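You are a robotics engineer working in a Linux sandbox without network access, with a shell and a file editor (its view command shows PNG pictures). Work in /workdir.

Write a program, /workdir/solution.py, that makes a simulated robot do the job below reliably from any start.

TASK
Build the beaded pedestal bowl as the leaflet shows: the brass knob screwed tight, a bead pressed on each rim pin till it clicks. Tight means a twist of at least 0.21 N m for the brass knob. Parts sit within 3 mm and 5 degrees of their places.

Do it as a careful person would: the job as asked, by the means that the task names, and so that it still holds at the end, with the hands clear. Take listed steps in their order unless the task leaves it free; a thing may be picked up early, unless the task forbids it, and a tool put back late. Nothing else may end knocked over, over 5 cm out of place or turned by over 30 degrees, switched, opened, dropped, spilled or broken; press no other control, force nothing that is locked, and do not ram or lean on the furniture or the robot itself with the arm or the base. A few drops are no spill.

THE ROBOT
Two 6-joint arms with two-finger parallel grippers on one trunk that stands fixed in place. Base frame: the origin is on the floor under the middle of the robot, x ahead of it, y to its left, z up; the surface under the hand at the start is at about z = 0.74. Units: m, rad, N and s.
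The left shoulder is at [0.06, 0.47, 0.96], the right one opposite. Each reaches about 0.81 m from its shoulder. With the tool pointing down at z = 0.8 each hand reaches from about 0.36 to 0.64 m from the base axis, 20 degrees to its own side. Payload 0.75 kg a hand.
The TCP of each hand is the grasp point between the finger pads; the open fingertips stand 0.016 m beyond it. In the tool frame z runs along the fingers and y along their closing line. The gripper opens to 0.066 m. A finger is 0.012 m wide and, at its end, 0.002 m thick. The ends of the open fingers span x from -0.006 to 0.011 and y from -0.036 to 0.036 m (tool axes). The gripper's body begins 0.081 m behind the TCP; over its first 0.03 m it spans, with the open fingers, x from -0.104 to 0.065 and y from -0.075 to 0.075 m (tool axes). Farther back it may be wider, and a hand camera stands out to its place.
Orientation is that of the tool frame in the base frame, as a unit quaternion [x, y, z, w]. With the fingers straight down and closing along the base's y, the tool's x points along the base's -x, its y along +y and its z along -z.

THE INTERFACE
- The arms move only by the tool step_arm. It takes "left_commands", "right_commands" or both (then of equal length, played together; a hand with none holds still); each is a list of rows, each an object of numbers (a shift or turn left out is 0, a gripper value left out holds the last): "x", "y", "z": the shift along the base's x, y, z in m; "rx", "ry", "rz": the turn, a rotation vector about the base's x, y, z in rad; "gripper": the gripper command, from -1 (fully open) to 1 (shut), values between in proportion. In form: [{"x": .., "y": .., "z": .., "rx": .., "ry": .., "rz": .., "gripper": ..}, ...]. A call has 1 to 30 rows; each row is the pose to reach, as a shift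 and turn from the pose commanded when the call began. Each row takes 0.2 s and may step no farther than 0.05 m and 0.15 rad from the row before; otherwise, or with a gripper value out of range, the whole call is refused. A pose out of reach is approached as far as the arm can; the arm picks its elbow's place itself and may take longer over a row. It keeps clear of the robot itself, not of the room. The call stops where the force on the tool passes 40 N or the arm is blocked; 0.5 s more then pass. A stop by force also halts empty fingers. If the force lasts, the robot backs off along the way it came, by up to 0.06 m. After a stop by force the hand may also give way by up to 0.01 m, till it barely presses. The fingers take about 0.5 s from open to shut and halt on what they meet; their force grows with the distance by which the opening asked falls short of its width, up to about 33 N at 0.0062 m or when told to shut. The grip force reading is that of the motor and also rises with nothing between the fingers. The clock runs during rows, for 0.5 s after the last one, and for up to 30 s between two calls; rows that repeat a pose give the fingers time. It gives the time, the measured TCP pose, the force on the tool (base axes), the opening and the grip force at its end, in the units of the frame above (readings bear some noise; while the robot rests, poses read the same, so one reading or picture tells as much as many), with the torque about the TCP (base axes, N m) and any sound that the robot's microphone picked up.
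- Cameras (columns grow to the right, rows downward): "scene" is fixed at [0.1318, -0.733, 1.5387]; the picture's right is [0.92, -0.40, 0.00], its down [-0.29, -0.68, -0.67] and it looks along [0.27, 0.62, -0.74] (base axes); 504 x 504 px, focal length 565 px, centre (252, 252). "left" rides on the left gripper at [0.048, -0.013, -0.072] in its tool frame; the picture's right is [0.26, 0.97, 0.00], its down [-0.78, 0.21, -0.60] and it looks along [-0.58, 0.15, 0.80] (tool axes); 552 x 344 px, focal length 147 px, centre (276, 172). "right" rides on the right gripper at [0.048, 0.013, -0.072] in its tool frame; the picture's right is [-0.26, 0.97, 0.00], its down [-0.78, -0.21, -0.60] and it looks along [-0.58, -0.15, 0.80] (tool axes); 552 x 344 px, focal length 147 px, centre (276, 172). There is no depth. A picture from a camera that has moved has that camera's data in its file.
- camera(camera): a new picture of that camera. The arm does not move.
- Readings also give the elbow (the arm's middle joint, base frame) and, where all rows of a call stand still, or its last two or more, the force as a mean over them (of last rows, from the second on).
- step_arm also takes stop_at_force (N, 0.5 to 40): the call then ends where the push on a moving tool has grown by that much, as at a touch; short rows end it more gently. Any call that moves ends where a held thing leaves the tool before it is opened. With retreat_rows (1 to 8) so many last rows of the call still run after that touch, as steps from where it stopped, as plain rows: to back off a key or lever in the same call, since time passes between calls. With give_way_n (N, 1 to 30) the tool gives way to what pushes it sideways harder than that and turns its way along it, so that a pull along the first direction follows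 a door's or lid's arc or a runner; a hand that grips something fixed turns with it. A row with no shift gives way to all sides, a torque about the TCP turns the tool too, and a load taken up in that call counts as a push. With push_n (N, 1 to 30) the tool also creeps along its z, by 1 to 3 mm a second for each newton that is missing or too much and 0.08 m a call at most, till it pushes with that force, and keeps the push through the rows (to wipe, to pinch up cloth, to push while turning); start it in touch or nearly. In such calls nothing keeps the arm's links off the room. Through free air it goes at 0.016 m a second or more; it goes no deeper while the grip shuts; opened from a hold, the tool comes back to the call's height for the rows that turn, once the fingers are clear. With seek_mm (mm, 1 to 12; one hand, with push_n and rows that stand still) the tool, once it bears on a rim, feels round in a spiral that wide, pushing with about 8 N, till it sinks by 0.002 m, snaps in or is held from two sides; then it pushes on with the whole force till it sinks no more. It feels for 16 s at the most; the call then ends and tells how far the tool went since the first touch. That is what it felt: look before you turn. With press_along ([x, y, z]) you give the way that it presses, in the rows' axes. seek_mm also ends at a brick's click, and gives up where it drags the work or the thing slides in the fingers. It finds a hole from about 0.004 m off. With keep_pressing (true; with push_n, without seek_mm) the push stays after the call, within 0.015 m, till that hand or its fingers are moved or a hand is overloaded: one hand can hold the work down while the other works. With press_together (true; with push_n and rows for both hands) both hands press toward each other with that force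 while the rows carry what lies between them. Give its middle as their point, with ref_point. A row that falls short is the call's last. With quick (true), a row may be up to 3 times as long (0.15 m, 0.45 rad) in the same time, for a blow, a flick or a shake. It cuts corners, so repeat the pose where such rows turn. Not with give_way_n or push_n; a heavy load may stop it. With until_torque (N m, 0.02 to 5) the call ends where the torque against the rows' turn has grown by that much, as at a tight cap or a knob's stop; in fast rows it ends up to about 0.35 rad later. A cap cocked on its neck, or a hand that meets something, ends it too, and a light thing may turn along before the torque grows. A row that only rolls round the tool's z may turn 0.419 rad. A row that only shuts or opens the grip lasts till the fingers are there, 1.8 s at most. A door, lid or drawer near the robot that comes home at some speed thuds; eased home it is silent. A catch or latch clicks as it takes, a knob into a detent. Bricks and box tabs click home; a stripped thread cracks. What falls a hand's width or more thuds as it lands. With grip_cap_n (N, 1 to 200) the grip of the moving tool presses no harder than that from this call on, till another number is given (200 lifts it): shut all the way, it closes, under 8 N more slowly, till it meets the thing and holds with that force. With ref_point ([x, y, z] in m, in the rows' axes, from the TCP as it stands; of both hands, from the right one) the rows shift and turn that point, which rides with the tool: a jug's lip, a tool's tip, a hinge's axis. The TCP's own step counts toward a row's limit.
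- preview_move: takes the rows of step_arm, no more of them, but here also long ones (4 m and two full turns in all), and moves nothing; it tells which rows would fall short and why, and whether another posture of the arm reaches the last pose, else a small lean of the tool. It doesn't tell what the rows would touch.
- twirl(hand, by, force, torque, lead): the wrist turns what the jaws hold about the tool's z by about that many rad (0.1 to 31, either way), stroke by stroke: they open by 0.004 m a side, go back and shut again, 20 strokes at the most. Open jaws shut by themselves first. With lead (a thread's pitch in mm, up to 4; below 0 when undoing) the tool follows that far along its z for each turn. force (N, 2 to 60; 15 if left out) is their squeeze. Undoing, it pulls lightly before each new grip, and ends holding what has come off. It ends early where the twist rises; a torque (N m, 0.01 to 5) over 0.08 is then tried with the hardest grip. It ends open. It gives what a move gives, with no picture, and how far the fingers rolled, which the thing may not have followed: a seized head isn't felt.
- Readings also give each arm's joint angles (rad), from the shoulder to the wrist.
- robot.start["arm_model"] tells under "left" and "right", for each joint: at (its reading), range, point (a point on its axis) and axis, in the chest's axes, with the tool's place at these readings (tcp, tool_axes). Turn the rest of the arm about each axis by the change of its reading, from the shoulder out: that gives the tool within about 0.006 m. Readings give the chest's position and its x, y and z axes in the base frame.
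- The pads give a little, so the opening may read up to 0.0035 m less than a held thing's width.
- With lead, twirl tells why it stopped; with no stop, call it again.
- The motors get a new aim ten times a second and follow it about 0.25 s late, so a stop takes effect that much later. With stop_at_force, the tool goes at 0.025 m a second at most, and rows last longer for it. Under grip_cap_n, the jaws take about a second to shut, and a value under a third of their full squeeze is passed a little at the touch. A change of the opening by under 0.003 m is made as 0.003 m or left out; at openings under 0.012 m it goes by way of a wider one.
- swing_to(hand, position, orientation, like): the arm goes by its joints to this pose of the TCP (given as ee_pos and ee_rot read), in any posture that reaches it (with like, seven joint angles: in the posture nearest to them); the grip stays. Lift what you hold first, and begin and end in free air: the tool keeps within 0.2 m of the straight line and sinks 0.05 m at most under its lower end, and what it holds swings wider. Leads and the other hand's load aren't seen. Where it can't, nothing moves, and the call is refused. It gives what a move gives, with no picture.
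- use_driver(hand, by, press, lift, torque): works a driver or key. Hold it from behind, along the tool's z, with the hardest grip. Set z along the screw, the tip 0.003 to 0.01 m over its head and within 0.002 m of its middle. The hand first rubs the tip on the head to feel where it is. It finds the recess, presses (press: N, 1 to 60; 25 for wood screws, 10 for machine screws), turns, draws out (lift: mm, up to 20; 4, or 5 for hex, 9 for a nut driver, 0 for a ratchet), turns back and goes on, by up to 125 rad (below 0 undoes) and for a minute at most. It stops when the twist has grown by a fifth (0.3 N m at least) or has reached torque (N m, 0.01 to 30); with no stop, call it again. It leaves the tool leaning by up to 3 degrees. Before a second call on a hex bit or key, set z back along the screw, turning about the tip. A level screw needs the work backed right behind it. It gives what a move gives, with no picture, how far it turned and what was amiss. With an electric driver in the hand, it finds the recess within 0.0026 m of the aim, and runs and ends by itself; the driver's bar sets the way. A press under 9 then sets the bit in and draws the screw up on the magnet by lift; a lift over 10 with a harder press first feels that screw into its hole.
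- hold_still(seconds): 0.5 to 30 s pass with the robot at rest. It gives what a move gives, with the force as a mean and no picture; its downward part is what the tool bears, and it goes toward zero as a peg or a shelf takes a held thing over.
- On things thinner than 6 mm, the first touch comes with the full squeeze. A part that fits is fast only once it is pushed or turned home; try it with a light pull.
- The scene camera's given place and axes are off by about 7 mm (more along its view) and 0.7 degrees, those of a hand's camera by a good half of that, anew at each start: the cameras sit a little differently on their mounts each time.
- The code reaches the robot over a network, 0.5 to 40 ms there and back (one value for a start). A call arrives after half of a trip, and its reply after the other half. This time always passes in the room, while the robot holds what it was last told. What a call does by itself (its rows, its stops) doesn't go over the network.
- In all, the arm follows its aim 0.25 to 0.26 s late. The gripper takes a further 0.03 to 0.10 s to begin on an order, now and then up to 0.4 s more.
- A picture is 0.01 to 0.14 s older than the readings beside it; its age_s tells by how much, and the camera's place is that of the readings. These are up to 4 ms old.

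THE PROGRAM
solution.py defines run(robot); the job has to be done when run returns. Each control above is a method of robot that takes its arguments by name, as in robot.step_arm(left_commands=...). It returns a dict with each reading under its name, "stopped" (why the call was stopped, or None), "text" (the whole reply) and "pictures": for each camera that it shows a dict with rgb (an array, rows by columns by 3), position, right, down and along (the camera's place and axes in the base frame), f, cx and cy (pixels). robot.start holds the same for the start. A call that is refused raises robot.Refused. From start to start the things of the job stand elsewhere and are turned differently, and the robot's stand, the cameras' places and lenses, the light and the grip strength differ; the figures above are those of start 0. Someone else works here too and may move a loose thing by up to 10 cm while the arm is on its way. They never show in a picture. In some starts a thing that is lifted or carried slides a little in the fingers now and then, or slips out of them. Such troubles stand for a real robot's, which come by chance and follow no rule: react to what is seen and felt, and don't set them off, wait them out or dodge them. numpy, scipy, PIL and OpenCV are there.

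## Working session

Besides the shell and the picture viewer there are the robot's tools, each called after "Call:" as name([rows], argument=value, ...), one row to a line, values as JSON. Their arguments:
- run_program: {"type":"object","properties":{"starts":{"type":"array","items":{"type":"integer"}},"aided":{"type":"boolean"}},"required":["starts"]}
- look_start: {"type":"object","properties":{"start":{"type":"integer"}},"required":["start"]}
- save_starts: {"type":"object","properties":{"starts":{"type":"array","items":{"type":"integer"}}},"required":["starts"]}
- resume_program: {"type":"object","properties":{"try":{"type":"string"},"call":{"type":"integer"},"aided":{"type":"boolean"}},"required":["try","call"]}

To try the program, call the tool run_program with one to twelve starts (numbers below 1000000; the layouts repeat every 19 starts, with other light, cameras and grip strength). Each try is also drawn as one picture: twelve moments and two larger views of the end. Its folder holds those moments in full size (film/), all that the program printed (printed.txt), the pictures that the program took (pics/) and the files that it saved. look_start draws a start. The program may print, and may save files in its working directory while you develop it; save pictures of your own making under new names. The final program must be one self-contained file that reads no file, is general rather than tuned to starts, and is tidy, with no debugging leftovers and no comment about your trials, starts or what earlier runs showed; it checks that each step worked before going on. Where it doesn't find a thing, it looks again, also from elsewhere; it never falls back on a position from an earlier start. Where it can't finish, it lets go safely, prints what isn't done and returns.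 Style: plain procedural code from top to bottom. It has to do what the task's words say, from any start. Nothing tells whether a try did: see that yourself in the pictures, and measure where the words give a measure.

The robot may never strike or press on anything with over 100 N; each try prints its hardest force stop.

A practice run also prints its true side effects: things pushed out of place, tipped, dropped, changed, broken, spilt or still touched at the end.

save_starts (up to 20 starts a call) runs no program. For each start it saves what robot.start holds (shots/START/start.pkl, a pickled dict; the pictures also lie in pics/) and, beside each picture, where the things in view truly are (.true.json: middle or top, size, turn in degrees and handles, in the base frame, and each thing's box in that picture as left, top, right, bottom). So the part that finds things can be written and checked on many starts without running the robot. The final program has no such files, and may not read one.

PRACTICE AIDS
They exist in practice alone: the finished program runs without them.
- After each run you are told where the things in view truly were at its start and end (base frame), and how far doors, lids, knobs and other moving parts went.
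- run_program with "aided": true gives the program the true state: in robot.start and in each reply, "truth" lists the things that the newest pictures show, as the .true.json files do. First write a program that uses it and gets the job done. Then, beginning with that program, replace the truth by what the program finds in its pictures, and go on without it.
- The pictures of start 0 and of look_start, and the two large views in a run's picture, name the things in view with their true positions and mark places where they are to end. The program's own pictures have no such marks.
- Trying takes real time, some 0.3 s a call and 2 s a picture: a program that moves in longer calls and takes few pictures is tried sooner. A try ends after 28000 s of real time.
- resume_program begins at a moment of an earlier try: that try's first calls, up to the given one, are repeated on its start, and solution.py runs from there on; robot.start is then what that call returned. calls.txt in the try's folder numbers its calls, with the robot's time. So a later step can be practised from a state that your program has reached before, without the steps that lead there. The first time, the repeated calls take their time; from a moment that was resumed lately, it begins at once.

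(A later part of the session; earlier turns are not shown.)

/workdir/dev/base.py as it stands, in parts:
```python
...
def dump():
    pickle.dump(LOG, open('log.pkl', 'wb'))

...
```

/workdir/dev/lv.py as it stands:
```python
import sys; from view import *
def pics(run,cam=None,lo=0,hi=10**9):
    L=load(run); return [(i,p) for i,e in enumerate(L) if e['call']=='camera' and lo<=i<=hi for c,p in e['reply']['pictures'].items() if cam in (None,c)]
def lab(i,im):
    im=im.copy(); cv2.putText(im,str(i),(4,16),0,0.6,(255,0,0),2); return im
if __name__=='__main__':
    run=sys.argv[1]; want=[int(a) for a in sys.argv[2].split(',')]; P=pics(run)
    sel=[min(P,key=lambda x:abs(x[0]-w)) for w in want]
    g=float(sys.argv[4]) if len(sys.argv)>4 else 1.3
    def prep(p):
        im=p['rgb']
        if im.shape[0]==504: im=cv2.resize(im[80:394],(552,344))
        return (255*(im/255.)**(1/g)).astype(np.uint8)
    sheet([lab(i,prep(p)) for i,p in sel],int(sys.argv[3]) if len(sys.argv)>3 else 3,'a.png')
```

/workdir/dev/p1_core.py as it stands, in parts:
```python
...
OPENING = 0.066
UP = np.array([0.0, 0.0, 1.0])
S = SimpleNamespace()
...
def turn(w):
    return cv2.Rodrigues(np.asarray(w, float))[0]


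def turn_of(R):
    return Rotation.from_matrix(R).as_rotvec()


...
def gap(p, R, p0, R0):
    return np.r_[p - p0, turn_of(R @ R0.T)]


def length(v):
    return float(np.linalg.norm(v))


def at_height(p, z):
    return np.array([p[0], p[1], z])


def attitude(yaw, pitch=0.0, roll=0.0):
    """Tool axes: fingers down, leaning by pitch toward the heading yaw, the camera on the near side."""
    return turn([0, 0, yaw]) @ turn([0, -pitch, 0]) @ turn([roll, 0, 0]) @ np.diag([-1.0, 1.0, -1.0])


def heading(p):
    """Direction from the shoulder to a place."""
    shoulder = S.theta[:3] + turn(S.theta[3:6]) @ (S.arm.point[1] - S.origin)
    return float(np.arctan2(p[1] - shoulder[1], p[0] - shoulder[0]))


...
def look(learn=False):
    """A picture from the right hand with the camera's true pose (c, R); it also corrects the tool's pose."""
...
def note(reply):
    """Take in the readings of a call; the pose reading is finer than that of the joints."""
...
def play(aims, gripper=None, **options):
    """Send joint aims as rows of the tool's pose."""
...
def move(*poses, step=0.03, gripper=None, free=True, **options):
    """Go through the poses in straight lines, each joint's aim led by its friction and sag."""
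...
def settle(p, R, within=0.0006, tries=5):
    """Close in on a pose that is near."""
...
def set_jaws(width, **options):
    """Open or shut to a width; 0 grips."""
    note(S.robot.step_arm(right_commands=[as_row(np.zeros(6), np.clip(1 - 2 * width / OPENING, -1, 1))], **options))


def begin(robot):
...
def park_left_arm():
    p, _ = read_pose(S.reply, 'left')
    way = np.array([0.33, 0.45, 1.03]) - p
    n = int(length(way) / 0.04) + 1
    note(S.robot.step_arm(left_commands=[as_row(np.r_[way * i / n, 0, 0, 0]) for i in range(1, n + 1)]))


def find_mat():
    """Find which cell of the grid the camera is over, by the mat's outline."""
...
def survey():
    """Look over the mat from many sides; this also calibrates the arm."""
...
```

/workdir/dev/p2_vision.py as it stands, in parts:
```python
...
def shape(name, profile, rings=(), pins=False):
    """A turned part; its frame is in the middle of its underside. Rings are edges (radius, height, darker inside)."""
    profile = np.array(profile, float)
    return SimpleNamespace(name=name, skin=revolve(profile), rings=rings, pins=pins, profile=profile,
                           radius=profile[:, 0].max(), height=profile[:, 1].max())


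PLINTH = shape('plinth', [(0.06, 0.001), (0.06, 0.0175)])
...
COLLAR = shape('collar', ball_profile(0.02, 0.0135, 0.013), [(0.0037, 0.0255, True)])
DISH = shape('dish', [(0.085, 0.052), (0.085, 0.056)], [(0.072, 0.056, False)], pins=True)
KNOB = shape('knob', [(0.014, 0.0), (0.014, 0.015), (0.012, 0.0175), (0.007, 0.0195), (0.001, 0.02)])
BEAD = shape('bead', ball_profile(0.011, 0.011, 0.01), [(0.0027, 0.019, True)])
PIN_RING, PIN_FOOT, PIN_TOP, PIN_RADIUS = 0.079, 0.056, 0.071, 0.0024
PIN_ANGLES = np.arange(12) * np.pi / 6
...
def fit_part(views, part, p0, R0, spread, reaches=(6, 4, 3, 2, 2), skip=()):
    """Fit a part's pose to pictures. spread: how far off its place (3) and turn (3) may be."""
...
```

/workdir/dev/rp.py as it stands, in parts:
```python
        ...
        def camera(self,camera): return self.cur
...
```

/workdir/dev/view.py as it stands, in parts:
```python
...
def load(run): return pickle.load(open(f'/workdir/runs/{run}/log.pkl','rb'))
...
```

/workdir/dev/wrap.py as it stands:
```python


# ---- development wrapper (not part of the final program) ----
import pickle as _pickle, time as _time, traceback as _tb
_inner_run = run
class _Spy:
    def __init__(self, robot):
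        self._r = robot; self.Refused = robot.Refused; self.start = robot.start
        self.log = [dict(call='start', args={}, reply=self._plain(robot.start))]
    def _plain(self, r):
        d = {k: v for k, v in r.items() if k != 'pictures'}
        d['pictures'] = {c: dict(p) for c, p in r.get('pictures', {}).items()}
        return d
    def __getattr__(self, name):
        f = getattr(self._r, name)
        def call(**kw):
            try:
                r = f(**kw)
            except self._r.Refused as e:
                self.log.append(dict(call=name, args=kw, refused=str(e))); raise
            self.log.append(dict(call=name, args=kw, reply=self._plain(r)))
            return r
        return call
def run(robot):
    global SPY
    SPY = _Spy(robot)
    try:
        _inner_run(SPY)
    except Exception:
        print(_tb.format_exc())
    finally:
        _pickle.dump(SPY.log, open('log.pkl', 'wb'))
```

View /workdir/start0/pics/000_scene.png

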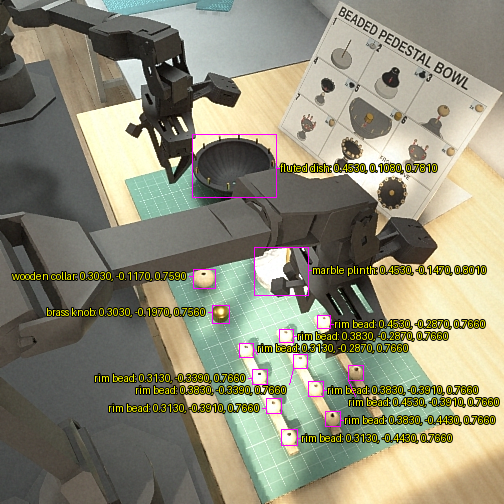

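```bash
cd /workdir; cat runs/004_start6/printed.txt | cut -c1-220 | tail -40; tail -5 runs/004_start6/calls.txt; cat shots/0/*scene*.true.json 2>/dev/null | head -c 1500; ls shots/0 shots/0/pics
```

```text
theta [ -0.1  -3.7   0.8   0.2  -5.3  -0.7  -4.3   7.   -0.6  16.1   5.8 -11.7  -3.9   1.8   2.1  -1.3   4.1  -0.8] 12
over p [-88.7 123.9  94.3] miss [-3.7 -1.1 -1.7  3.1  7.5  7. ] w 65.9 F [0.4, 1.8, 2.3] bend [ 0.4  0.2  0.2  0.1  0.4 -1. ]  [] #26
down p [-86.1 125.6  56. ] miss [-1.1  0.6  0.   1.1  7.3  3.6] w 65.9 F [1.3, 2.2, 2.7] bend [ 0.3 -0.1  0.4 -1.   0.3 -1.1]  [] #28
settled p [-85.4 125.3  55.6] miss [-0.4  0.3 -0.4 -3.   3.6 -0.1] w 65.9 F [-0.3, -1.0, -3.9] bend [-0.  -0.3 -0.  -0.2 -2.2 -1.1]  [] #33
grip p [-85.3 125.8  56.8]  w 45.0 F [1.6, 2.7, -0.6] bend [-0.  -0.3 -0.  -0.2 -2.2 -1.1]  [] #34
lift p [-84.4 127.1 183.8]  w 45.0 F [0.7, 0.4, -5.4] bend [ 0.8  1.  -0.4 -5.2  2.5 -1.3]  [] #37
hover p [ 51.   -2.9 188.2] miss [ 1.  -2.9  3.2  6.1 -5.7 -4.8] w 45.0 F [-7.2, -6.5, -2.2] bend [ 0.2  0.3  0.1 -0.   0.5 -0.7]  [] #39
near p [ 48.5   2.  169.5] miss [-1.5  2.  -0.5  4.6 -3.1  3.4] w 45.0 F [1.5, 1.3, 2.4] bend [ 0.3 -0.1  0.   0.3  0.4 -1.4]  [] #41
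settled p [ 49.5   0.1 171.4] miss [-0.5  0.1  1.4 -1.1  3.1 -0.4] w 45.0 F [-1.2, -1.3, -4.5] bend [ 0.1  0.2 -0.1  0.6 -0.1 -0.8]  [] #47
in p [ 50.1  -0.2 162.2] miss [ 0.1 -0.2  0.2 -0.9 -2.2  0.3] w 45.0 F [2.0, 1.4, 2.2] bend [-0.1  0.   0.1  0.9 -0.  -1.2]  [] #49
in p [ 51.    0.5 153.9] miss [ 1.   0.5 -0.1 -1.  -2.   0.3] w 45.0 F [1.2, 1.5, 2.1] bend [ 0.   0.   0.2  1.2 -0.4 -1.1]  [] #51
seat p [52.4  2.  95.3] miss [  2.4   2.   21.3  12.8 -21.   -0. ] w 45.4 F [1.8, 1.1, -2.2] bend [ 0.   0.2 -0.  -0.4  1.2 -0.2] stopped in row 11 (right hand): the force on the tool passed its limit at 51 N (the readin
open p [51.4  1.1 95.4]  w 64.3 F [-0.8, -1.2, -1.8] bend [ 0.   0.2 -0.  -0.4  1.2 -0.2]  [] #54
over p [-102.4   28.8   63.8] miss [-2.4 -1.2  2.8  4.6 -2.4  2.1] w 58.4 F [1.1, 0.8, 2.8] bend [ 0.3  0.1 -0.2  0.5  0.  -1. ]  [] #58
down p [-98.8  30.3  21.9] miss [ 1.2  0.3  0.9  3.1 -3.1 -3.1] w 58.4 F [-3.1, -5.4, 1.4] bend [ 0.  -0.1 -0.1  0.2 -1.3 -0.4]  [] #60
settled p [-98.9  30.   21.4] miss [ 1.1 -0.   0.4  2.8  4.9  1.6] w 58.4 F [-0.2, 0.8, -3.5] bend [ 0.1 -0.5 -0.   0.5 -2.2 -0.4]  [] #66
grip p [-96.9  31.7  22.6]  w 37.8 F [0.6, 0.8, -0.2] bend [ 0.1 -0.5 -0.   0.5 -2.2 -0.4]  [] #67
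lift p [-99.1  30.7 149.9]  w 37.8 F [-1.0, -1.0, -4.5] bend [-0.1 -0.3 -0.1  1.8 -1.5  1.3]  [] #70
hover p [ 50.4  -0.4 147. ] miss [ 0.4 -0.4 -3.  -9.   3.9 -6.8] w 37.8 F [-6.6, -6.6, -1.5] bend [-0.3 -0.1  0.  -0.5  0.  -0.1]  [] #72
near p [ 50.1  -0.3 134.8] miss [ 0.1 -0.3 -0.2 -1.7 -2.7 -6.3] w 37.8 F [0.9, 0.9, 1.3] bend [-0.   0.1  0.5  0.5 -0.  -0.9]  [] #74
settled p [ 50.2  -0.3 134.6] miss [ 0.2 -0.3 -0.4 -1.6 -2.3 -6.3] w 37.8 F [0.9, 0.9, 1.3] bend [ 0.1  0.1  0.2  0.6  0.3 -0.9]  [] #75
in p [ 51.    0.6 127.9] miss [ 1.   0.6  0.9  4.6 -3.3  3.2] w 37.8 F [2.5, 1.2, 3.6] bend [0.2 0.1 0.1 0.4 0.7 0.1]  [] #77
in p [ 51.1   0.6 120.2] miss [ 1.1  0.6  1.2  3.9 -2.3 -4.3] w 37.8 F [1.2, 1.9, 2.9] bend [ 0.1 -0.   0.1  0.3  1.3 -0.5]  [] #79
seat p [51.2  0.9 91.7] miss [ 1.2  0.9  0.7  6.9 -8.7  1.7] w 37.8 F [1.1, 1.4, 9.9] bend [-0.1 -0.   0.  -0.6  1.9 -0.4]  [] #81
open p [50.8  1.  91.7]  w 57.8 F [-3.5, -1.9, 0.1] bend [-0.1 -0.   0.  -0.6  1.9 -0.4]  [] #82
[[-0.71  0.53  0.47]
 [ 0.71  0.53  0.47]
 [ 0.    0.67 -0.74]]
pre p [-33.7 176.7  91.8]  w 29.8 F [0.0, 1.7, 2.5] bend [ 0.1 -0.2  0.1 -0.1  0.2 -0.3]  [] #88
in p [  1.  202.8  45.6] miss [ 0.8 -2.4 -0.5  1.7 -3.1  1.6] w 29.8 F [-3.8, -7.6, 2.8] bend [-0.1 -0.5  0.2  1.4 -1.1  1.7]  [] #94
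grip p [  0.3 204.3  45.1]  w 6.7 F [3.4, 6.2, -0.4] bend [-0.1 -0.5  0.2  1.4 -1.1  1.7]  [] #101
lift p [  0.7 204.1  69.1]  w 6.7 F [0.7, 2.0, -6.3] bend [ 0.2 -0.3  0.1  3.  -1.5  0.3]  [] #105
lift p [  2.6 204.  174.6]  w 6.7 F [0.7, 0.8, -6.2] bend [-0.1 -0.5 -0.1  2.9 -0.3  0.8]  [] #108
down p [ -0.  205.8  48.1]  w 6.7 F [-2.3, -6.3, 1.3] bend [-0.1 -0.5 -0.1  2.9 -0.3  0.8]  [] #111
109 99.5 s camera
110 101.6 s step_arm
111 102.8 s step_arm
112 103.7 s step_arm
113 105.4 s step_arm
shots/0:
pics
start.pkl

shots/0/pics:
000_left.json
000_left.png
000_left.true.json
000_right.json
000_right.png
000_right.true.json
000_scene.json
000_scene.png
000_scene.true.json
```

```bash
cd /workdir
python - <<'E'
import re
s=open('dev/p2_vision.py').read()
s=s.replace("DISH = shape('dish', [(0.085, 0.052), (0.085, 0.056)], [(0.072, 0.056, False)], pins=True)","DISH = shape('dish', [(0.0852, 0.0522), (0.084, 0.0565)], [(0.0735, 0.0558, False), (0.0035, 0.0055, False)], pins=True)")
s=s.replace("= 0.079, 0.056, 0.071, 0.0024","= 0.07925, 0.056, 0.071, 0.0024")
open('dev/p2_vision.py','w').write(s)
w=open('dev/wrap.py').read()
w+='''
def checkpoint(name):
    _pickle.dump({k: v for k, v in vars(S).items() if k != 'robot'}, open('state_%s.pkl' % name, 'wb'))
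    print('CHECKPOINT', name, 'call', len(SPY.log) - 1 + getattr(S, 'calls0', 0))
def restore(robot, run, name, calls0):
    vars(S).update(_pickle.load(open('/workdir/runs/%s/state_%s.pkl' % (run, name), 'rb')))
    S.robot = robot; S.calls0 = calls0
    np.set_printoptions(suppress=True, linewidth=200, precision=2)
def say(tag, p=None, R=None):
    r = S.reply
    print(tag, 'p', np.round(S.p * 1000, 1), '' if p is None else 'miss ' + str(np.round(gap(S.p, S.R, p, R) * 1000, 1)), 'w %.1f' % (S.width * 1000), 'F', r['right_force'], 'bend', np.round(S.bend * 1000, 1), r['stopped'] or '', r.get('sound', ''), '#%d' % (len(SPY.log) - 1))
def tell(tag, f):
    print(tag, 'p', np.round(f.p * 1000, 1), 'rot', np.round(np.degrees(turn_of(f.R)), 1), 'swell %.2f out %.2f ring %.2f pins %.2f n %d' % (f.swell, f.outline, f.ring, f.pins, f.count), 'doubt', np.round(f.doubt[:6] * 1000, 1))
'''
open('dev/wrap.py','w').write(w)
E
cat > dev/e4.py <<'E'


def grip_of(p, R):
    return S.R.T @ (p - S.p), S.R.T @ R

def held():
    return S.p + S.R @ S.held[0], S.R @ S.held[1]

def upright(R):
    """Least turn that sets an axis upright."""
    axis = np.cross(R[:, 2], UP)
    return turn(axis * np.arctan2(length(axis), R[2, 2]) / max(length(axis), 1e-9))

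def tool_for(p, R):
    R = upright(R @ S.held[1]) @ R
    return p - R @ S.held[0], R

def carry(xy, z_grip, width, z_place, z_clear):
    p = at_height(xy, z_grip); R = attitude(heading(p))
    move((at_height(S.p, max(S.p[2], 0.17)), S.R), (at_height(p, 0.17), R), (p + 0.04 * UP, R), gripper=1 - 2 * width / OPENING)
    look(True); move((p, R), step=0.012); look(); settle(p, R); say('settled', p, R)
    set_jaws(0)
    S.loaded = True
    t = np.array([0.05, 0.0, z_clear]); Rt = attitude(heading(t))
    move((at_height(p, z_clear + 0.015), R), step=0.02)
    move((t + 0.015 * UP, Rt), step=0.02); look()
    move((t, Rt), step=0.006); look()
    settle(t, Rt, 0.0004); look(); say('settled', t, Rt)
    move((at_height(t, z_clear - 0.012), Rt), step=0.003, free=False); say('in')
    move((at_height(t, z_place + 0.01), Rt), step=0.008, free=False)
    move((at_height(t, z_place - 0.002), Rt), step=0.002, free=False); say('seat', at_height(t, z_place), Rt)
    set_jaws(width); S.loaded = False
    move((at_height(t, 0.17), Rt))

def measure_dish():
    view = look(); p, R = held()
    best = None
    for tilt in (0, -0.08, 0.08, -0.16, 0.16):
        T = turn(S.R[:, 0] * tilt)
        f = fit_part([view], DISH, S.p + T @ (p - S.p), T @ R, [0.004] * 3 + [0.06] * 3)
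        if best is None or f.count > best.count: best = f
    S.held = grip_of(best.p, best.R); tell('dish', best); print('   held', np.round(S.held[0] * 1000, 1), np.round(np.degrees(turn_of(S.held[1])), 1))
    return best

def run(robot):
    np.set_printoptions(suppress=True, linewidth=200, precision=2)
    begin(robot); park_left_arm(); find_mat(); views = survey()
    plinth = fit_part(views, PLINTH, np.array([0.05, 0, 0.0]), np.eye(3), [0.005, 0.005, 1e-4, 1e-4, 1e-4, 1e-4]); tell('plinth', plinth)
    dish = fit_part(views, DISH, np.array([0.05, 0.255, 0.0]), np.eye(3), [0.005, 0.005, 1e-4, 1e-4, 1e-4, 0.05]); tell('dish', dish)
    carry([-0.085, 0.125], 0.056, 0.064, 0.056 + 0.018, 0.056 + 0.114)
    carry([-0.1, 0.03], 0.021, 0.058, 0.021 + 0.070, 0.021 + 0.114)
    S.plinth, S.dish = plinth, dish
    checkpoint('collar')
    centre = dish.p; a = np.radians(45.0); u = np.array([np.cos(a), np.sin(a), 0])
    R = attitude(a - np.pi / 2, 0, np.radians(33))
    rim = centre - 0.0785 * u + 0.055 * UP
    p = rim + R[:, 2] * 0.012
    move((at_height(S.p, 0.2), S.R), (at_height(p - 0.06 * R[:, 2], 0.2), R), (p - 0.05 * R[:, 2], R), gripper=1 - 2 * 0.03 / OPENING); look(True); say('pre')
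    move((p, R), step=0.01); look(); settle(p, R); say('in', p, R)
    S.held = grip_of(dish.p, dish.R)
    set_jaws(0); say('grip'); measure_dish()
    S.loaded = True
    move((p + 0.03 * UP, R), step=0.008); say('lift'); measure_dish()
    move((p + 0.135 * UP, R), step=0.015); say('lift'); measure_dish()
    t, Rt = tool_for(at_height(plinth.p, 0.13), R)
    move((t, Rt), step=0.015); say('over', t, Rt); measure_dish(); robot.camera(camera='scene')
    t, Rt = tool_for(at_height(plinth.p, 0.115), R)
    move((t, Rt), step=0.005); measure_dish()
    t, Rt = tool_for(at_height(plinth.p, 0.115), R)
    settle(t, Rt, 0.0004); say('near', t, Rt); measure_dish()
    checkpoint('dishnear')
    for z in (0.111, 0.107, 0.102, 0.097, 0.094):
        move((t + (z - 0.115) * UP, Rt), step=0.002, free=False); say('down %.3f' % z, t + (z - 0.115) * UP, Rt); measure_dish()
    set_jaws(0.03); S.loaded = False; say('open'); look()
    move((S.p - 0.05 * S.R[:, 2], S.R), step=0.01); v = look(); robot.camera(camera='scene')
    tell('placed', fit_part([v], DISH, at_height(plinth.p, 0.096), np.eye(3), [0.003] * 3 + [0.05] * 3))
    checkpoint('dish')
E
cat dev/p1_core.py dev/p2_vision.py dev/e4.py dev/wrap.py > solution.py
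```

```text
(no output)
```

Call:
run_program(starts=[6])

```text
start 6: the program ran to its end; ended at 118 s after 111 calls; force stops 0; side effects: none; picture: runs/005_start6/film.png
truly, at the start (base frame, m): marble plinth middle [0.453, -0.147, 0.801], turned -90.0 degrees; flared foot middle [0.318, -0.022, 0.772], turned -90.0 degrees; wooden collar middle [0.303, -0.117, 0.759], turned -90.0 degrees; fluted dish middle [0.453, 0.108, 0.781], turned -90.0 degrees; brass knob middle [0.303, -0.197, 0.756], turned -90.0 degrees; rim bead middle [0.313, -0.287, 0.766], turned -90.0 degrees; rim bead middle [0.313, -0.339, 0.766], turned -90.0 degrees; rim bead middle [0.313, -0.391, 0.766], turned -90.0 degrees; rim bead middle [0.313, -0.443, 0.766], turned -90.0 degrees; rim bead middle [0.383, -0.287, 0.766], turned -90.0 degrees; rim bead middle [0.383, -0.339, 0.766], turned -90.0 degrees; rim bead middle [0.383, -0.391, 0.766], turned -90.0 degrees; rim bead middle [0.383, -0.443, 0.766], turned -90.0 degrees; rim bead middle [0.453, -0.287, 0.766], turned -90.0 degrees; rim bead middle [0.453, -0.339, 0.766], turned -90.0 degrees; rim bead middle [0.453, -0.391, 0.766], turned -90.0 degrees
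truly, at the end (base frame, m): marble plinth middle [0.453, -0.147, 0.801], turned -90.0 degrees; flared foot middle [0.453, -0.147, 0.79], turned -111.0 degrees; wooden collar middle [0.453, -0.146, 0.829], turned -105.0 degrees; fluted dish middle [0.454, -0.147, 0.878], turned -88.0 degrees; brass knob middle [0.303, -0.197, 0.756], turned -90.0 degrees; rim bead middle [0.313, -0.287, 0.766], turned -90.0 degrees; rim bead middle [0.313, -0.339, 0.766], turned -90.0 degrees; rim bead middle [0.313, -0.391, 0.766], turned -90.0 degrees; rim bead middle [0.313, -0.443, 0.766], turned -90.0 degrees; rim bead middle [0.383, -0.287, 0.766], turned -90.0 degrees; rim bead middle [0.383, -0.339, 0.766], turned -90.0 degrees; rim bead middle [0.383, -0.391, 0.766], turned -90.0 degrees; rim bead middle [0.383, -0.443, 0.766], turned -90.0 degrees; rim bead middle [0.453, -0.287, 0.766], turned -90.0 degrees; rim bead middle [0.453, -0.339, 0.766], turned -90.0 degrees; rim bead middle [0.453, -0.391, 0.766], turned -90.0 degrees
 -0.7 -1.2  0.3  0.7]   #87
dish p [ 54.5  -2.5 140.2] rot [ 0.3 -1.6  0.9] swell 0.14 out 0.78 ring 0.66 pins 0.71 n 35 doubt [0.5 0.5 0.4 3.9 4.1 3.1]
   held [-0.  34.3 76.6] [ -64.5 -147.7  -46.9]
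dish p [ 50.4  -1.2 113.6] rot [-0.2 -0.1  1.2] swell 0.14 out 0.67 ring 0.69 pins 0.86 n 36 doubt [0.5 0.5 0.4 3.9 4.2 3.2]
   held [ 0.  34.3 76.6] [ -64.3 -147.8  -47. ]
near p [  0.5 -51.1 157.8] miss [ 0.1  0.3 -0.7 -0.9 -2.8  2.3] w 6.6 F [0.6, 0.8, 0.6] bend [ 0.5  0.1  0.1 -0.3 -1.7  0.7]   #95
dish p [ 50.1   0.4 114.7] rot [-0.1 -0.   1.9] swell 0.08 out 0.78 ring 0.66 pins 1.00 n 37 doubt [0.5 0.5 0.4 4.1 4.2 3.2]
   held [-0.1 34.1 76.3] [ -64.5 -147.6  -47.1]
CHECKPOINT dishnear call 96
down 0.111 p [  0.2 -51.1 154.8] miss [-0.2  0.2  0.3 -3.6  0.9  4.9] w 6.6 F [0.9, 0.6, 1.3] bend [ 0.5  0.1  0.3  0.3 -1.2  1.4]   #97
dish p [ 49.9   0.9 110.6] rot [-0.2 -0.   1.9] swell 0.18 out 0.78 ring 0.69 pins 1.00 n 38 doubt [0.5 0.4 0.4 3.8 4.1 3. ]
   held [ 0.2 34.4 77.1] [ -64.4 -147.8  -46.9]
down 0.107 p [  1.  -52.  150.2] miss [ 0.6 -0.7 -0.4 -3.2 -3.8  3.3] w 6.6 F [0.9, 0.8, -0.7] bend [ 0.3  0.1  0.2 -0.7 -2.2  0.5]   #99
dish p [ 51.1   0.1 105.9] rot [-0.1 -0.2  1.6] swell 0.23 out 0.78 ring 0.83 pins 1.00 n 43 doubt [0.4 0.4 0.4 3.8 3.8 3. ]
   held [ 0.2 34.5 77.3] [ -64.2 -148.   -46.9]
down 0.102 p [  0.9 -51.7 145.3] miss [ 0.5 -0.4 -0.2 -5.2 -2.9  0.4] w 6.6 F [1.8, 1.0, 0.9] bend [ 0.3  0.1 -0.1 -0.4 -0.5  0.5]   #101
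dish p [ 51.2   0.4 101.2] rot [-0.1 -0.3  1.5] swell 0.29 out 0.80 ring 0.74 pins 1.00 n 41 doubt [0.4 0.4 0.4 3.8 3.8 2.9]
   held [ 0.2 34.6 77.5] [ -64.3 -147.9  -46.8]
down 0.097 p [  0.3 -51.8 140.6] miss [-0.1 -0.5  0.  -3.6 -4.4 -0.2] w 6.6 F [1.8, 0.9, 1.6] bend [ 0.3  0.1 -0.   0.  -1.  -0.5]   #103
dish p [50.6  0.1 96.6] rot [-0.1 -0.2  1.6] swell 0.24 out 0.70 ring 0.77 pins 1.00 n 41 doubt [0.4 0.4 0.4 3.7 3.8 2.9]
   held [ 0.3 34.4 77.2] [ -64.3 -147.8  -46.9]
down 0.094 p [  0.9 -51.5 139.4] miss [ 0.5 -0.2  1.8 -1.2 -7.7  0.9] w 6.6 F [1.6, 0.0, 3.2] bend [ 0.4  0.   0.  -0.   0.1 -0. ]   #105
dish p [51.5  0.7 95.5] rot [ 0.  -0.5  1.5] swell 0.27 out 0.78 ring 0.74 pins 1.00 n 40 doubt [0.5 0.5 0.4 3.9 4.1 3.1]
   held [ 0.3 34.5 77.3] [ -64.3 -147.9  -46.9]
open p [  1.2 -51.9 139.1]  w 29.6 F [-0.8, -1.8, -1.0] bend [ 0.7  0.1 -0.2  0.2  1.2 -0.5]   #107
placed p [51.4  0.7 95.5] rot [0.  0.3 1.9] swell 0.10 out 0.77 ring 0.84 pins 1.00 n 81 doubt [0.4 0.3 0.4 3.6 3.5 2.2]
CHECKPOINT dish call 111
```

```bash
cd /workdir; python - <<'E'
s=open('dev/e4.py').read()
open('dev/common.py','w').write(s[:s.index('def carry')])
E
cat > dev/e5.py <<'E'

def measure(part, spread=(0.002, 0.002, 0.002, 0.05, 0.05, 0.001), keep=True):
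    view = look(); f = fit_part([view], part, *held(), list(spread))
    tell(part.name, f)
    if keep:
        S.held = grip_of(f.p, f.R); print('   held', np.round(S.held[0] * 1000, 1))
    return f

def run(robot):
    restore(robot, '005_start6', 'dish', 111)
    knob = np.array([-0.1, -0.05, 0]); rod = S.plinth.p
    R = attitude(heading(rod)); p = knob + 0.02 * UP
    move((at_height(S.p, 0.23), S.R), (at_height(p, 0.2), R), (p + 0.04 * UP, R), gripper=1 - 2 * 0.046 / OPENING)
    v = look(True); f = fit_part([v], KNOB, knob, np.eye(3), [0.003, 0.003, 1e-4, 1e-4, 1e-4, 1e-4]); tell('knob', f)
    p = f.p + 0.02 * UP
    move((p, R), step=0.012); look(); settle(p, R); say('settled', p, R)
    set_jaws(0); say('grip'); S.held = grip_of(f.p, np.eye(3)); measure(KNOB)
    move((at_height(p, 0.21), R), step=0.02); measure(KNOB)
    t, Rt = tool_for(at_height(rod, 0.19), R)
    move((t, Rt)); t, Rt = tool_for(at_height(rod, 0.125), R)
    move((t, Rt), step=0.012); measure(KNOB)
    t, Rt = tool_for(at_height(rod, 0.115), R)
    move((t, Rt), step=0.004); look(); settle(t, Rt, 0.0004); say('near', t, Rt); measure(KNOB)
    checkpoint('knobnear')
    for z in (0.111, 0.108, 0.105, 0.102, 0.099):
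        move((t + (z - 0.115) * UP, Rt), step=0.002, free=False); say('down %.3f' % z, t + (z - 0.115) * UP, Rt); measure(KNOB, keep=False)
    checkpoint('knobon')
    for k in range(4):
        r = robot.twirl(hand='right', by=6.3, force=15, torque=0.3, lead=1.0); note(r); print(r['text']); say('twirl'); measure(KNOB, keep=False)
    robot.camera(camera='scene')
E
cat dev/p1_core.py dev/p2_vision.py dev/common.py dev/e5.py dev/wrap.py > solution.py
```

```text
(no output)
```

Call:
resume_program(try="005_start6", call=111)

```text
start 6: the program ran to its end; ended at 342 s after 38 calls; force stops 0; side effects: none; picture: runs/006_start6/film.png
truly, at the start (base frame, m): marble plinth middle [0.453, -0.147, 0.801], turned -90.0 degrees; flared foot middle [0.318, -0.022, 0.772], turned -90.0 degrees; wooden collar middle [0.303, -0.117, 0.759], turned -90.0 degrees; fluted dish middle [0.453, 0.108, 0.781], turned -90.0 degrees; brass knob middle [0.303, -0.197, 0.756], turned -90.0 degrees; rim bead middle [0.313, -0.287, 0.766], turned -90.0 degrees; rim bead middle [0.313, -0.339, 0.766], turned -90.0 degrees; rim bead middle [0.313, -0.391, 0.766], turned -90.0 degrees; rim bead middle [0.313, -0.443, 0.766], turned -90.0 degrees; rim bead middle [0.383, -0.287, 0.766], turned -90.0 degrees; rim bead middle [0.383, -0.339, 0.766], turned -90.0 degrees; rim bead middle [0.383, -0.391, 0.766], turned -90.0 degrees; rim bead middle [0.383, -0.443, 0.766], turned -90.0 degrees; rim bead middle [0.453, -0.287, 0.766], turned -90.0 degrees; rim bead middle [0.453, -0.339, 0.766], turned -90.0 degrees; rim bead middle [0.453, -0.391, 0.766], turned -90.0 degrees
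truly, at the end (base frame, m): marble plinth middle [0.451, -0.145, 0.801], turned -91.0 degrees; flared foot middle [0.452, -0.145, 0.79], turned -112.0 degrees; wooden collar middle [0.451, -0.144, 0.829], turned -107.0 degrees; fluted dish middle [0.451, -0.144, 0.878], turned -87.0 degrees; brass knob middle [0.451, -0.145, 0.859], turned 129.0 degrees; rim bead middle [0.313, -0.287, 0.766], turned -90.0 degrees; rim bead middle [0.313, -0.339, 0.766], turned -90.0 degrees; rim bead middle [0.313, -0.391, 0.766], turned -90.0 degrees; rim bead middle [0.313, -0.443, 0.766], turned -90.0 degrees; rim bead middle [0.383, -0.287, 0.766], turned -90.0 degrees; rim bead middle [0.383, -0.339, 0.766], turned -90.0 degrees; rim bead middle [0.383, -0.391, 0.766], turned -90.0 degrees; rim bead middle [0.383, -0.443, 0.766], turned -90.0 degrees; rim bead middle [0.453, -0.287, 0.766], turned -90.0 degrees; rim bead middle [0.453, -0.339, 0.766], turned -90.0 degrees; rim bead middle [0.453, -0.391, 0.766], turned -90.0 degrees
.0, 0.0, 1.0]]
fingers rolled: 3.822
strokes: 6
stopped: the arm has no room for the strokes
twirl p [ 50.4  -1.  121.4]  w 27.7 F [-1.6, -1.2, -0.8] bend [ 0.4 -1.   0.3  2.6 -2.7  1.4] the arm has no room for the strokes  #32
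knob p [ 48.9  -1.5 101.7] rot [  -0.5    1.  -152.9] swell 0.22 out 0.97 ring nan pins nan n 38 doubt [ 0.5  0.5  1.1 41.4 45.8  1. ]
time: 281.3
left_ee_pos: [0.3283, 0.4483, 1.0376]
left_ee_rot: [0.003, 1.0, -0.003, -0.004]
left_force: [-0.9, 0.4, 0.6]
left_mean force: [0.17, -0.22, 0.18]
left_wrist_torque: [0.01, -0.01, -0.01]
left_gripper_width: 0.0659
left_gripper_force: 0.0
left_joint angles: [0.075, -0.286, 0.0, 1.948, 0.007, 1.489, 0.07]
left_elbow: [0.0319, 0.4719, 1.2649]
right_ee_pos: [0.4544, -0.1449, 0.8682]
right_ee_rot: [0.82, 0.573, -0.001, -0.009]
right_force: [2.8, 2.2, 1.2]
right_mean force: [2.5, 2.23, 1.62]
right_wrist_torque: [-0.06, 0.16, -0.05]
right_gripper_width: 0.043
right_gripper_force: 0.1
right_joint angles: [0.682, 0.642, 0.0, 1.257, 0.019, 1.243, 2.597]
right_elbow: [0.2361, -0.3271, 1.1648]
chest position: [0.0, -0.0, 0.9602]
chest axes: [[1.0, 0.0, 0.0], [0.0, 1.0, 0.0], [0.0, 0.0, 1.0]]
fingers rolled: 5.027
strokes: 8
twirl p [ 52.4  -0.1 121.5]  w 43.0 F [2.8, 2.2, 1.2] bend [ 0.4 -1.   0.3  2.6 -2.7  1.4]   #34
knob p [ 49.3  -1.1 101.4] rot [   0.1    3.5 -148.7] swell 0.04 out 1.00 ring nan pins nan n 61 doubt [ 0.5  0.5  1.1 36.5 29.5  1. ]
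time: 341.7
left_ee_pos: [0.3283, 0.4483, 1.0376]
left_ee_rot: [0.003, 1.0, -0.003, -0.004]
left_force: [1.3, 0.9, 0.2]
left_mean force: [0.1, 0.12, 0.24]
left_wrist_torque: [-0.01, 0.02, 0.0]
left_gripper_width: 0.0659
left_gripper_force: 0.0
left_joint angles: [0.075, -0.286, 0.0, 1.948, 0.007, 1.489, 0.07]
left_elbow: [0.0319, 0.4719, 1.2649]
right_ee_pos: [0.4504, -0.1467, 0.875]
right_ee_rot: [0.824, 0.567, -0.004, -0.002]
right_force: [-4.0, -3.2, -1.4]
right_mean force: [-4.27, -3.46, -1.83]
right_wrist_torque: [0.08, -0.13, 0.03]
right_gripper_width: 0.0659
right_gripper_force: 0.1
right_joint angles: [0.691, 0.621, 0.0, 1.269, 0.003, 1.257, 2.623]
right_elbow: [0.232, -0.328, 1.1693]
chest position: [0.0, -0.0, 0.9602]
chest axes: [[1.0, 0.0, 0.0], [0.0, 1.0, 0.0], [0.0, 0.0, 1.0]]
fingers rolled: 3.142
strokes: 5
twirl p [ 48.1  -1.9 128.4]  w 65.9 F [-4.0, -3.2, -1.4] bend [ 0.4 -1.   0.3  2.6 -2.7  1.4]   #36
knob p [ 47.1  -1.3 109. ] rot [   1.6    3.  -149.4] swell 0.43 out 0.43 ring nan pins nan n 31 doubt [ 0.5  0.5  1.4 44.4 44.3  1. ]
```

```bash
cd /workdir; grep -v '^left_\|^chest\|right_elbow\|right_ee_rot' runs/006_start6/printed.txt | cut -c1-260; cat runs/006_start6/calls.txt | tail -12; cd dev; python lv.py 006_start6 12,18,28,31,33,35,37,38 4
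```

```text
knob p [-99.7 -49.8  -0. ] rot [ 0. -0. -0.] swell -0.14 out 0.94 ring nan pins nan n 68 doubt [0.1 0.1 0.1 0.1 0.1 0.1]
settled p [-99.2 -51.2  20.2] miss [  0.4  -1.4   0.2  -0.2  -3.6 -15.2] w 45.6 F [4.8, 4.0, -2.2] bend [-0.1 -0.1 -0.2 -0.1 -0.4 -0.2]   #9
grip p [-99.3 -51.2  20.2]  w 26.7 F [2.9, 2.8, 0.6] bend [-0.1 -0.1 -0.2 -0.1 -0.4 -0.2]   #10
knob p [-98.4 -50.8  -0.5] rot [ 0.3 -0.1 -0. ] swell -0.12 out 1.00 ring nan pins nan n 36 doubt [ 0.6  0.3  1.1 42.5 45.4  1. ]
   held [-0.8 -0.1 20.7]
knob p [-98.3 -49.2 187.9] rot [-0.5  0.1  0.8] swell 0.01 out 1.00 ring nan pins nan n 36 doubt [ 0.6  0.3  1.1 42.6 45.6  1. ]
   held [-1.  -0.1 20.6]
knob p [ 49.7  -0.3 124.7] rot [ 0.  -0.2  1. ] swell -0.05 out 0.97 ring nan pins nan n 35 doubt [ 0.6  0.3  1.1 44.4 45.7  1. ]
   held [-1.  -0.2 21. ]
near p [ 49.2  -0.3 136.2] miss [-0.3  0.1  0.2  3.  -4.2  3.1] w 26.7 F [1.1, 1.0, 0.9] bend [ 0.  -1.6  0.   4.1 -3.1 -1. ]   #18
knob p [ 50.2   0.4 114.9] rot [-0.   0.2  1. ] swell -0.05 out 0.97 ring nan pins nan n 35 doubt [ 0.6  0.3  1.1 44.8 45.3  1. ]
   held [-1.1 -0.3 21.3]
CHECKPOINT knobnear call 130
down 0.111 p [ 49.8  -0.1 132.7] miss [ 0.3  0.4  0.7  3.  -3.9  2.7] w 26.7 F [1.5, 0.3, 1.6] bend [ 0.1 -1.6  0.   4.  -2.9 -1. ]   #20
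knob p [ 50.7   0.8 111.2] rot [0.6 0.4 1. ] swell -0.06 out 1.00 ring nan pins nan n 36 doubt [ 0.6  0.3  1.1 42.9 45.6  1. ]
down 0.108 p [ 49.5  -1.8 127.6] miss [ 0.  -1.4 -1.4  0.4  2.7 -7. ] w 26.7 F [0.4, -0.6, 0.5] bend [-0.1 -1.5  0.1  2.8 -2.4 -0.8]   #22
knob p [ 51.   -0.6 106.4] rot [-0.1  0.4  0.6] swell -0.02 out 0.97 ring nan pins nan n 35 doubt [ 0.6  0.3  1.1 45.  45.5  1. ]
down 0.105 p [ 49.8  -1.1 126.4] miss [ 0.3 -0.6  0.4 -1.6  2.6 -3.2] w 26.7 F [3.0, 1.3, 6.3] bend [ 0.4 -1.   0.3  2.6 -2.7  1.4]   #24
knob p [ 50.8  -0.4 105.1] rot [-0.3  0.4  0.7] swell -0.00 out 0.97 ring nan pins nan n 35 doubt [ 0.6  0.3  1.1 44.8 45.5  1. ]
down 0.102 p [ 50.   -1.  126.1] miss [ 0.6 -0.6  3.1 -1.5 -0.1 -4.1] w 26.7 F [1.6, 0.9, 11.9] bend [ 0.4 -1.   0.3  2.6 -2.7  1.4]   #26
knob p [ 51.1  -0.3 104.7] rot [0.1 0.1 0.6] swell -0.02 out 0.97 ring nan pins nan n 35 doubt [ 0.6  0.3  1.1 45.3 45.5  1. ]
down 0.099 p [ 50.1  -0.9 125.8] miss [ 0.7 -0.4  5.8 -0.3 -1.7 -4. ] w 26.7 F [1.2, 0.1, 14.3] bend [ 0.4 -1.   0.3  2.6 -2.7  1.4]   #28
knob p [ 51.1  -0.3 104.8] rot [-0.2  0.1  0.6] swell 0.06 out 0.97 ring nan pins nan n 35 doubt [ 0.6  0.3  1.1 45.1 45.3  1. ]
CHECKPOINT knobon call 140
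time: 171.2
right_ee_pos: [0.4519, -0.1464, 0.8718]
right_force: [1.9, 2.9, 0.4]
right_wrist_torque: [-0.18, -0.27, 0.05]
right_gripper_width: 0.027
right_gripper_force: 15.5
right_joint angles: [0.684, 0.632, 0.0, 1.262, 0.017, 1.255, 3.06]
fingers rolled: 2.67
strokes: 5
stopped: the arm has no room for the strokes
twirl p [ 49.8  -1.5 125.1]  w 27.0 F [1.9, 2.9, 0.4] bend [ 0.4 -1.   0.3  2.6 -2.7  1.4] the arm has no room for the strokes  #30
knob p [ 49.1  -0.8 103.8] rot [  -2.8    0.7 -175.1] swell 0.10 out 0.92 ring nan pins nan n 33 doubt [ 0.6  0.3  1.1 44.4 48.9  1. ]
time: 218.2
right_ee_pos: [0.4524, -0.1459, 0.8681]
right_force: [-1.6, -1.2, -0.8]
right_wrist_torque: [-0.06, -0.09, 0.05]
right_gripper_width: 0.0277
right_gripper_force: 12.6
right_joint angles: [0.686, 0.641, 0.0, 1.258, 0.012, 1.251, 2.676]
fingers rolled: 3.822
strokes: 6
stopped: the arm has no room for the strokes
twirl p [ 50.4  -1.  121.4]  w 27.7 F [-1.6, -1.2, -0.8] bend [ 0.4 -1.   0.3  2.6 -2.7  1.4] the arm has no room for the strokes  #32
knob p [ 48.9  -1.5 101.7] rot [  -0.5    1.  -152.9] swell 0.22 out 0.97 ring nan pins nan n 38 doubt [ 0.5  0.5  1.1 41.4 45.8  1. ]
time: 281.3
right_ee_pos: [0.4544, -0.1449, 0.8682]
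right_force: [2.8, 2.2, 1.2]
right_mean force: [2.5, 2.23, 1.62]
right_wrist_torque: [-0.06, 0.16, -0.05]
right_gripper_width: 0.043
right_gripper_force: 0.1
right_joint angles: [0.682, 0.642, 0.0, 1.257, 0.019, 1.243, 2.597]
fingers rolled: 5.027
strokes: 8
twirl p [ 52.4  -0.1 121.5]  w 43.0 F [2.8, 2.2, 1.2] bend [ 0.4 -1.   0.3  2.6 -2.7  1.4]   #34
knob p [ 49.3  -1.1 101.4] rot [   0.1    3.5 -148.7] swell 0.04 out 1.00 ring nan pins nan n 61 doubt [ 0.5  0.5  1.1 36.5 29.5  1. ]
time: 341.7
right_ee_pos: [0.4504, -0.1467, 0.875]
right_force: [-4.0, -3.2, -1.4]
right_mean force: [-4.27, -3.46, -1.83]
right_wrist_torque: [0.08, -0.13, 0.03]
right_gripper_width: 0.0659
right_gripper_force: 0.1
right_joint angles: [0.691, 0.621, 0.0, 1.269, 0.003, 1.257, 2.623]
fingers rolled: 3.142
strokes: 5
twirl p [ 48.1  -1.9 128.4]  w 65.9 F [-4.0, -3.2, -1.4] bend [ 0.4 -1.   0.3  2.6 -2.7  1.4]   #36
knob p [ 47.1  -1.3 109. ] rot [   1.6    3.  -149.4] swell 0.43 out 0.43 ring nan pins nan n 31 doubt [ 0.5  0.5  1.4 44.4 44.3  1. ]
138 140.3 s camera
139 141.6 s step_arm
140 141.7 s camera
141 171.2 s twirl
142 171.2 s camera
143 218.2 s twirl
144 218.2 s camera
145 281.3 s twirl
146 281.3 s camera
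147 341.7 s twirl
148 341.7 s camera
149 341.8 s camera
```

View /workdir/pics/a.png

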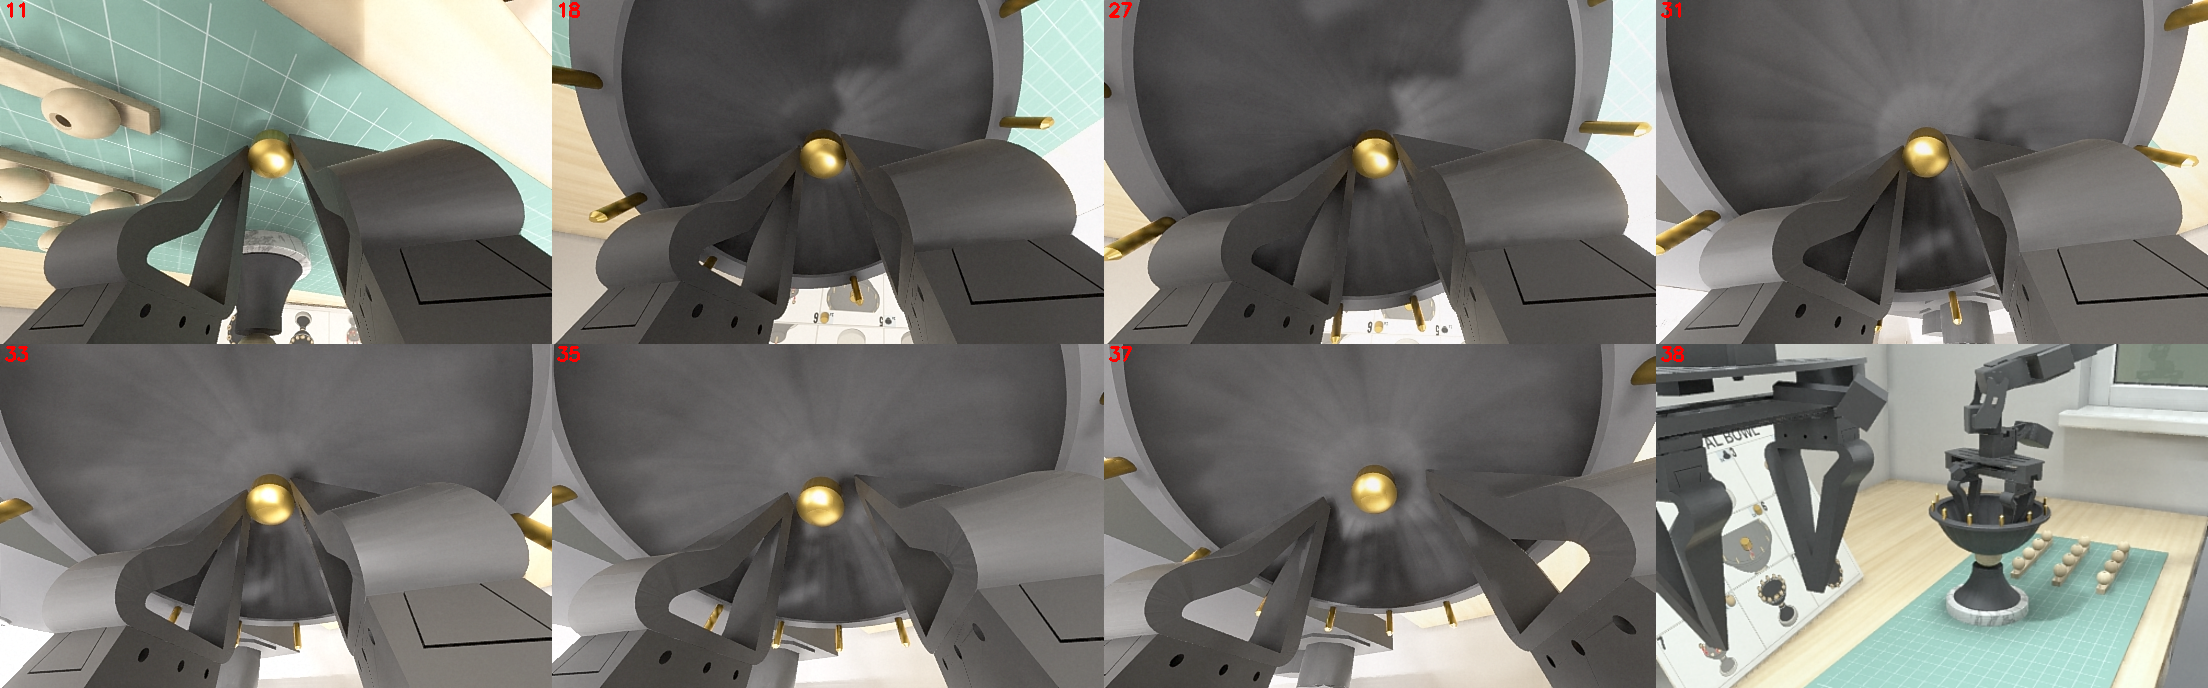

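```bash
cd /workdir
python - <<'E'
import pickle
L=pickle.load(open('runs/005_start6/log.pkl','rb'))
print(L[0]['reply']['arm_model']['right']['range'])
E
cat >> dev/common.py <<'E'
def measure(part, spread=(0.002, 0.002, 0.002, 0.05, 0.05, 0.001), keep=True):
    view = look(); f = fit_part([view], part, *held(), list(spread))
    tell(part.name, f)
    if keep:
        S.held = grip_of(f.p, f.R); print('   held', np.round(S.held[0] * 1000, 1))
    return f
E
cat > dev/e6.py <<'E'

def roll(by, step=0.13, **options):
    n = int(abs(by) / step) + 1
    play([S.aim + np.r_[0, 0, 0, 0, 0, by * (i + 1) / n] for i in range(n)], **options)

def st(tag):
    r = S.reply
    print(tag, 'q6 %.3f' % S.q[5], 'lag', np.round((S.aim - S.q) * 1000, 1), 'p', np.round(S.p * 1000, 1), 'F', r['right_force'], 'T', r['right_wrist_torque'], 'w %.1f' % (S.width * 1000), r['stopped'] or '', [l for l in r['text'].split('\n') if 'sound' in l])

def run(robot):
    restore(robot, '006_start6', 'knobnear', 130)
    t, Rt = S.p.copy(), S.R.copy()
    move((t - 0.0125 * UP, Rt), step=0.002, free=False); st('down')
    for stroke in range(5):
        while S.q[5] < 2.4:
            roll(0.6, until_torque=0.15); st('turn')
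            if S.reply['stopped'] or abs(S.reply['right_wrist_torque'][2]) > 0.15: break
        else:
            set_jaws(0.04); st('open'); roll(-4.8); st('back'); look(); set_jaws(0); st('shut')
            continue
        break
    checkpoint('snug')
    for k in range(25):
        roll(0.03); st('tight')
        if abs(S.reply['right_wrist_torque'][2]) > 0.4: break
    look(); robot.camera(camera='scene')
    set_jaws(0.04); st('open')
E
cat dev/p1_core.py dev/p2_vision.py dev/common.py dev/e6.py dev/wrap.py > solution.py
```

```text
[[-3.05433, 3.05433], [-1.81514, 1.22173], [0.0, 0.0], [0.03491, 3.10669], [-3.05433, 3.05433], [-1.8326, 2.19911], [-3.05433, 3.05433]]
```

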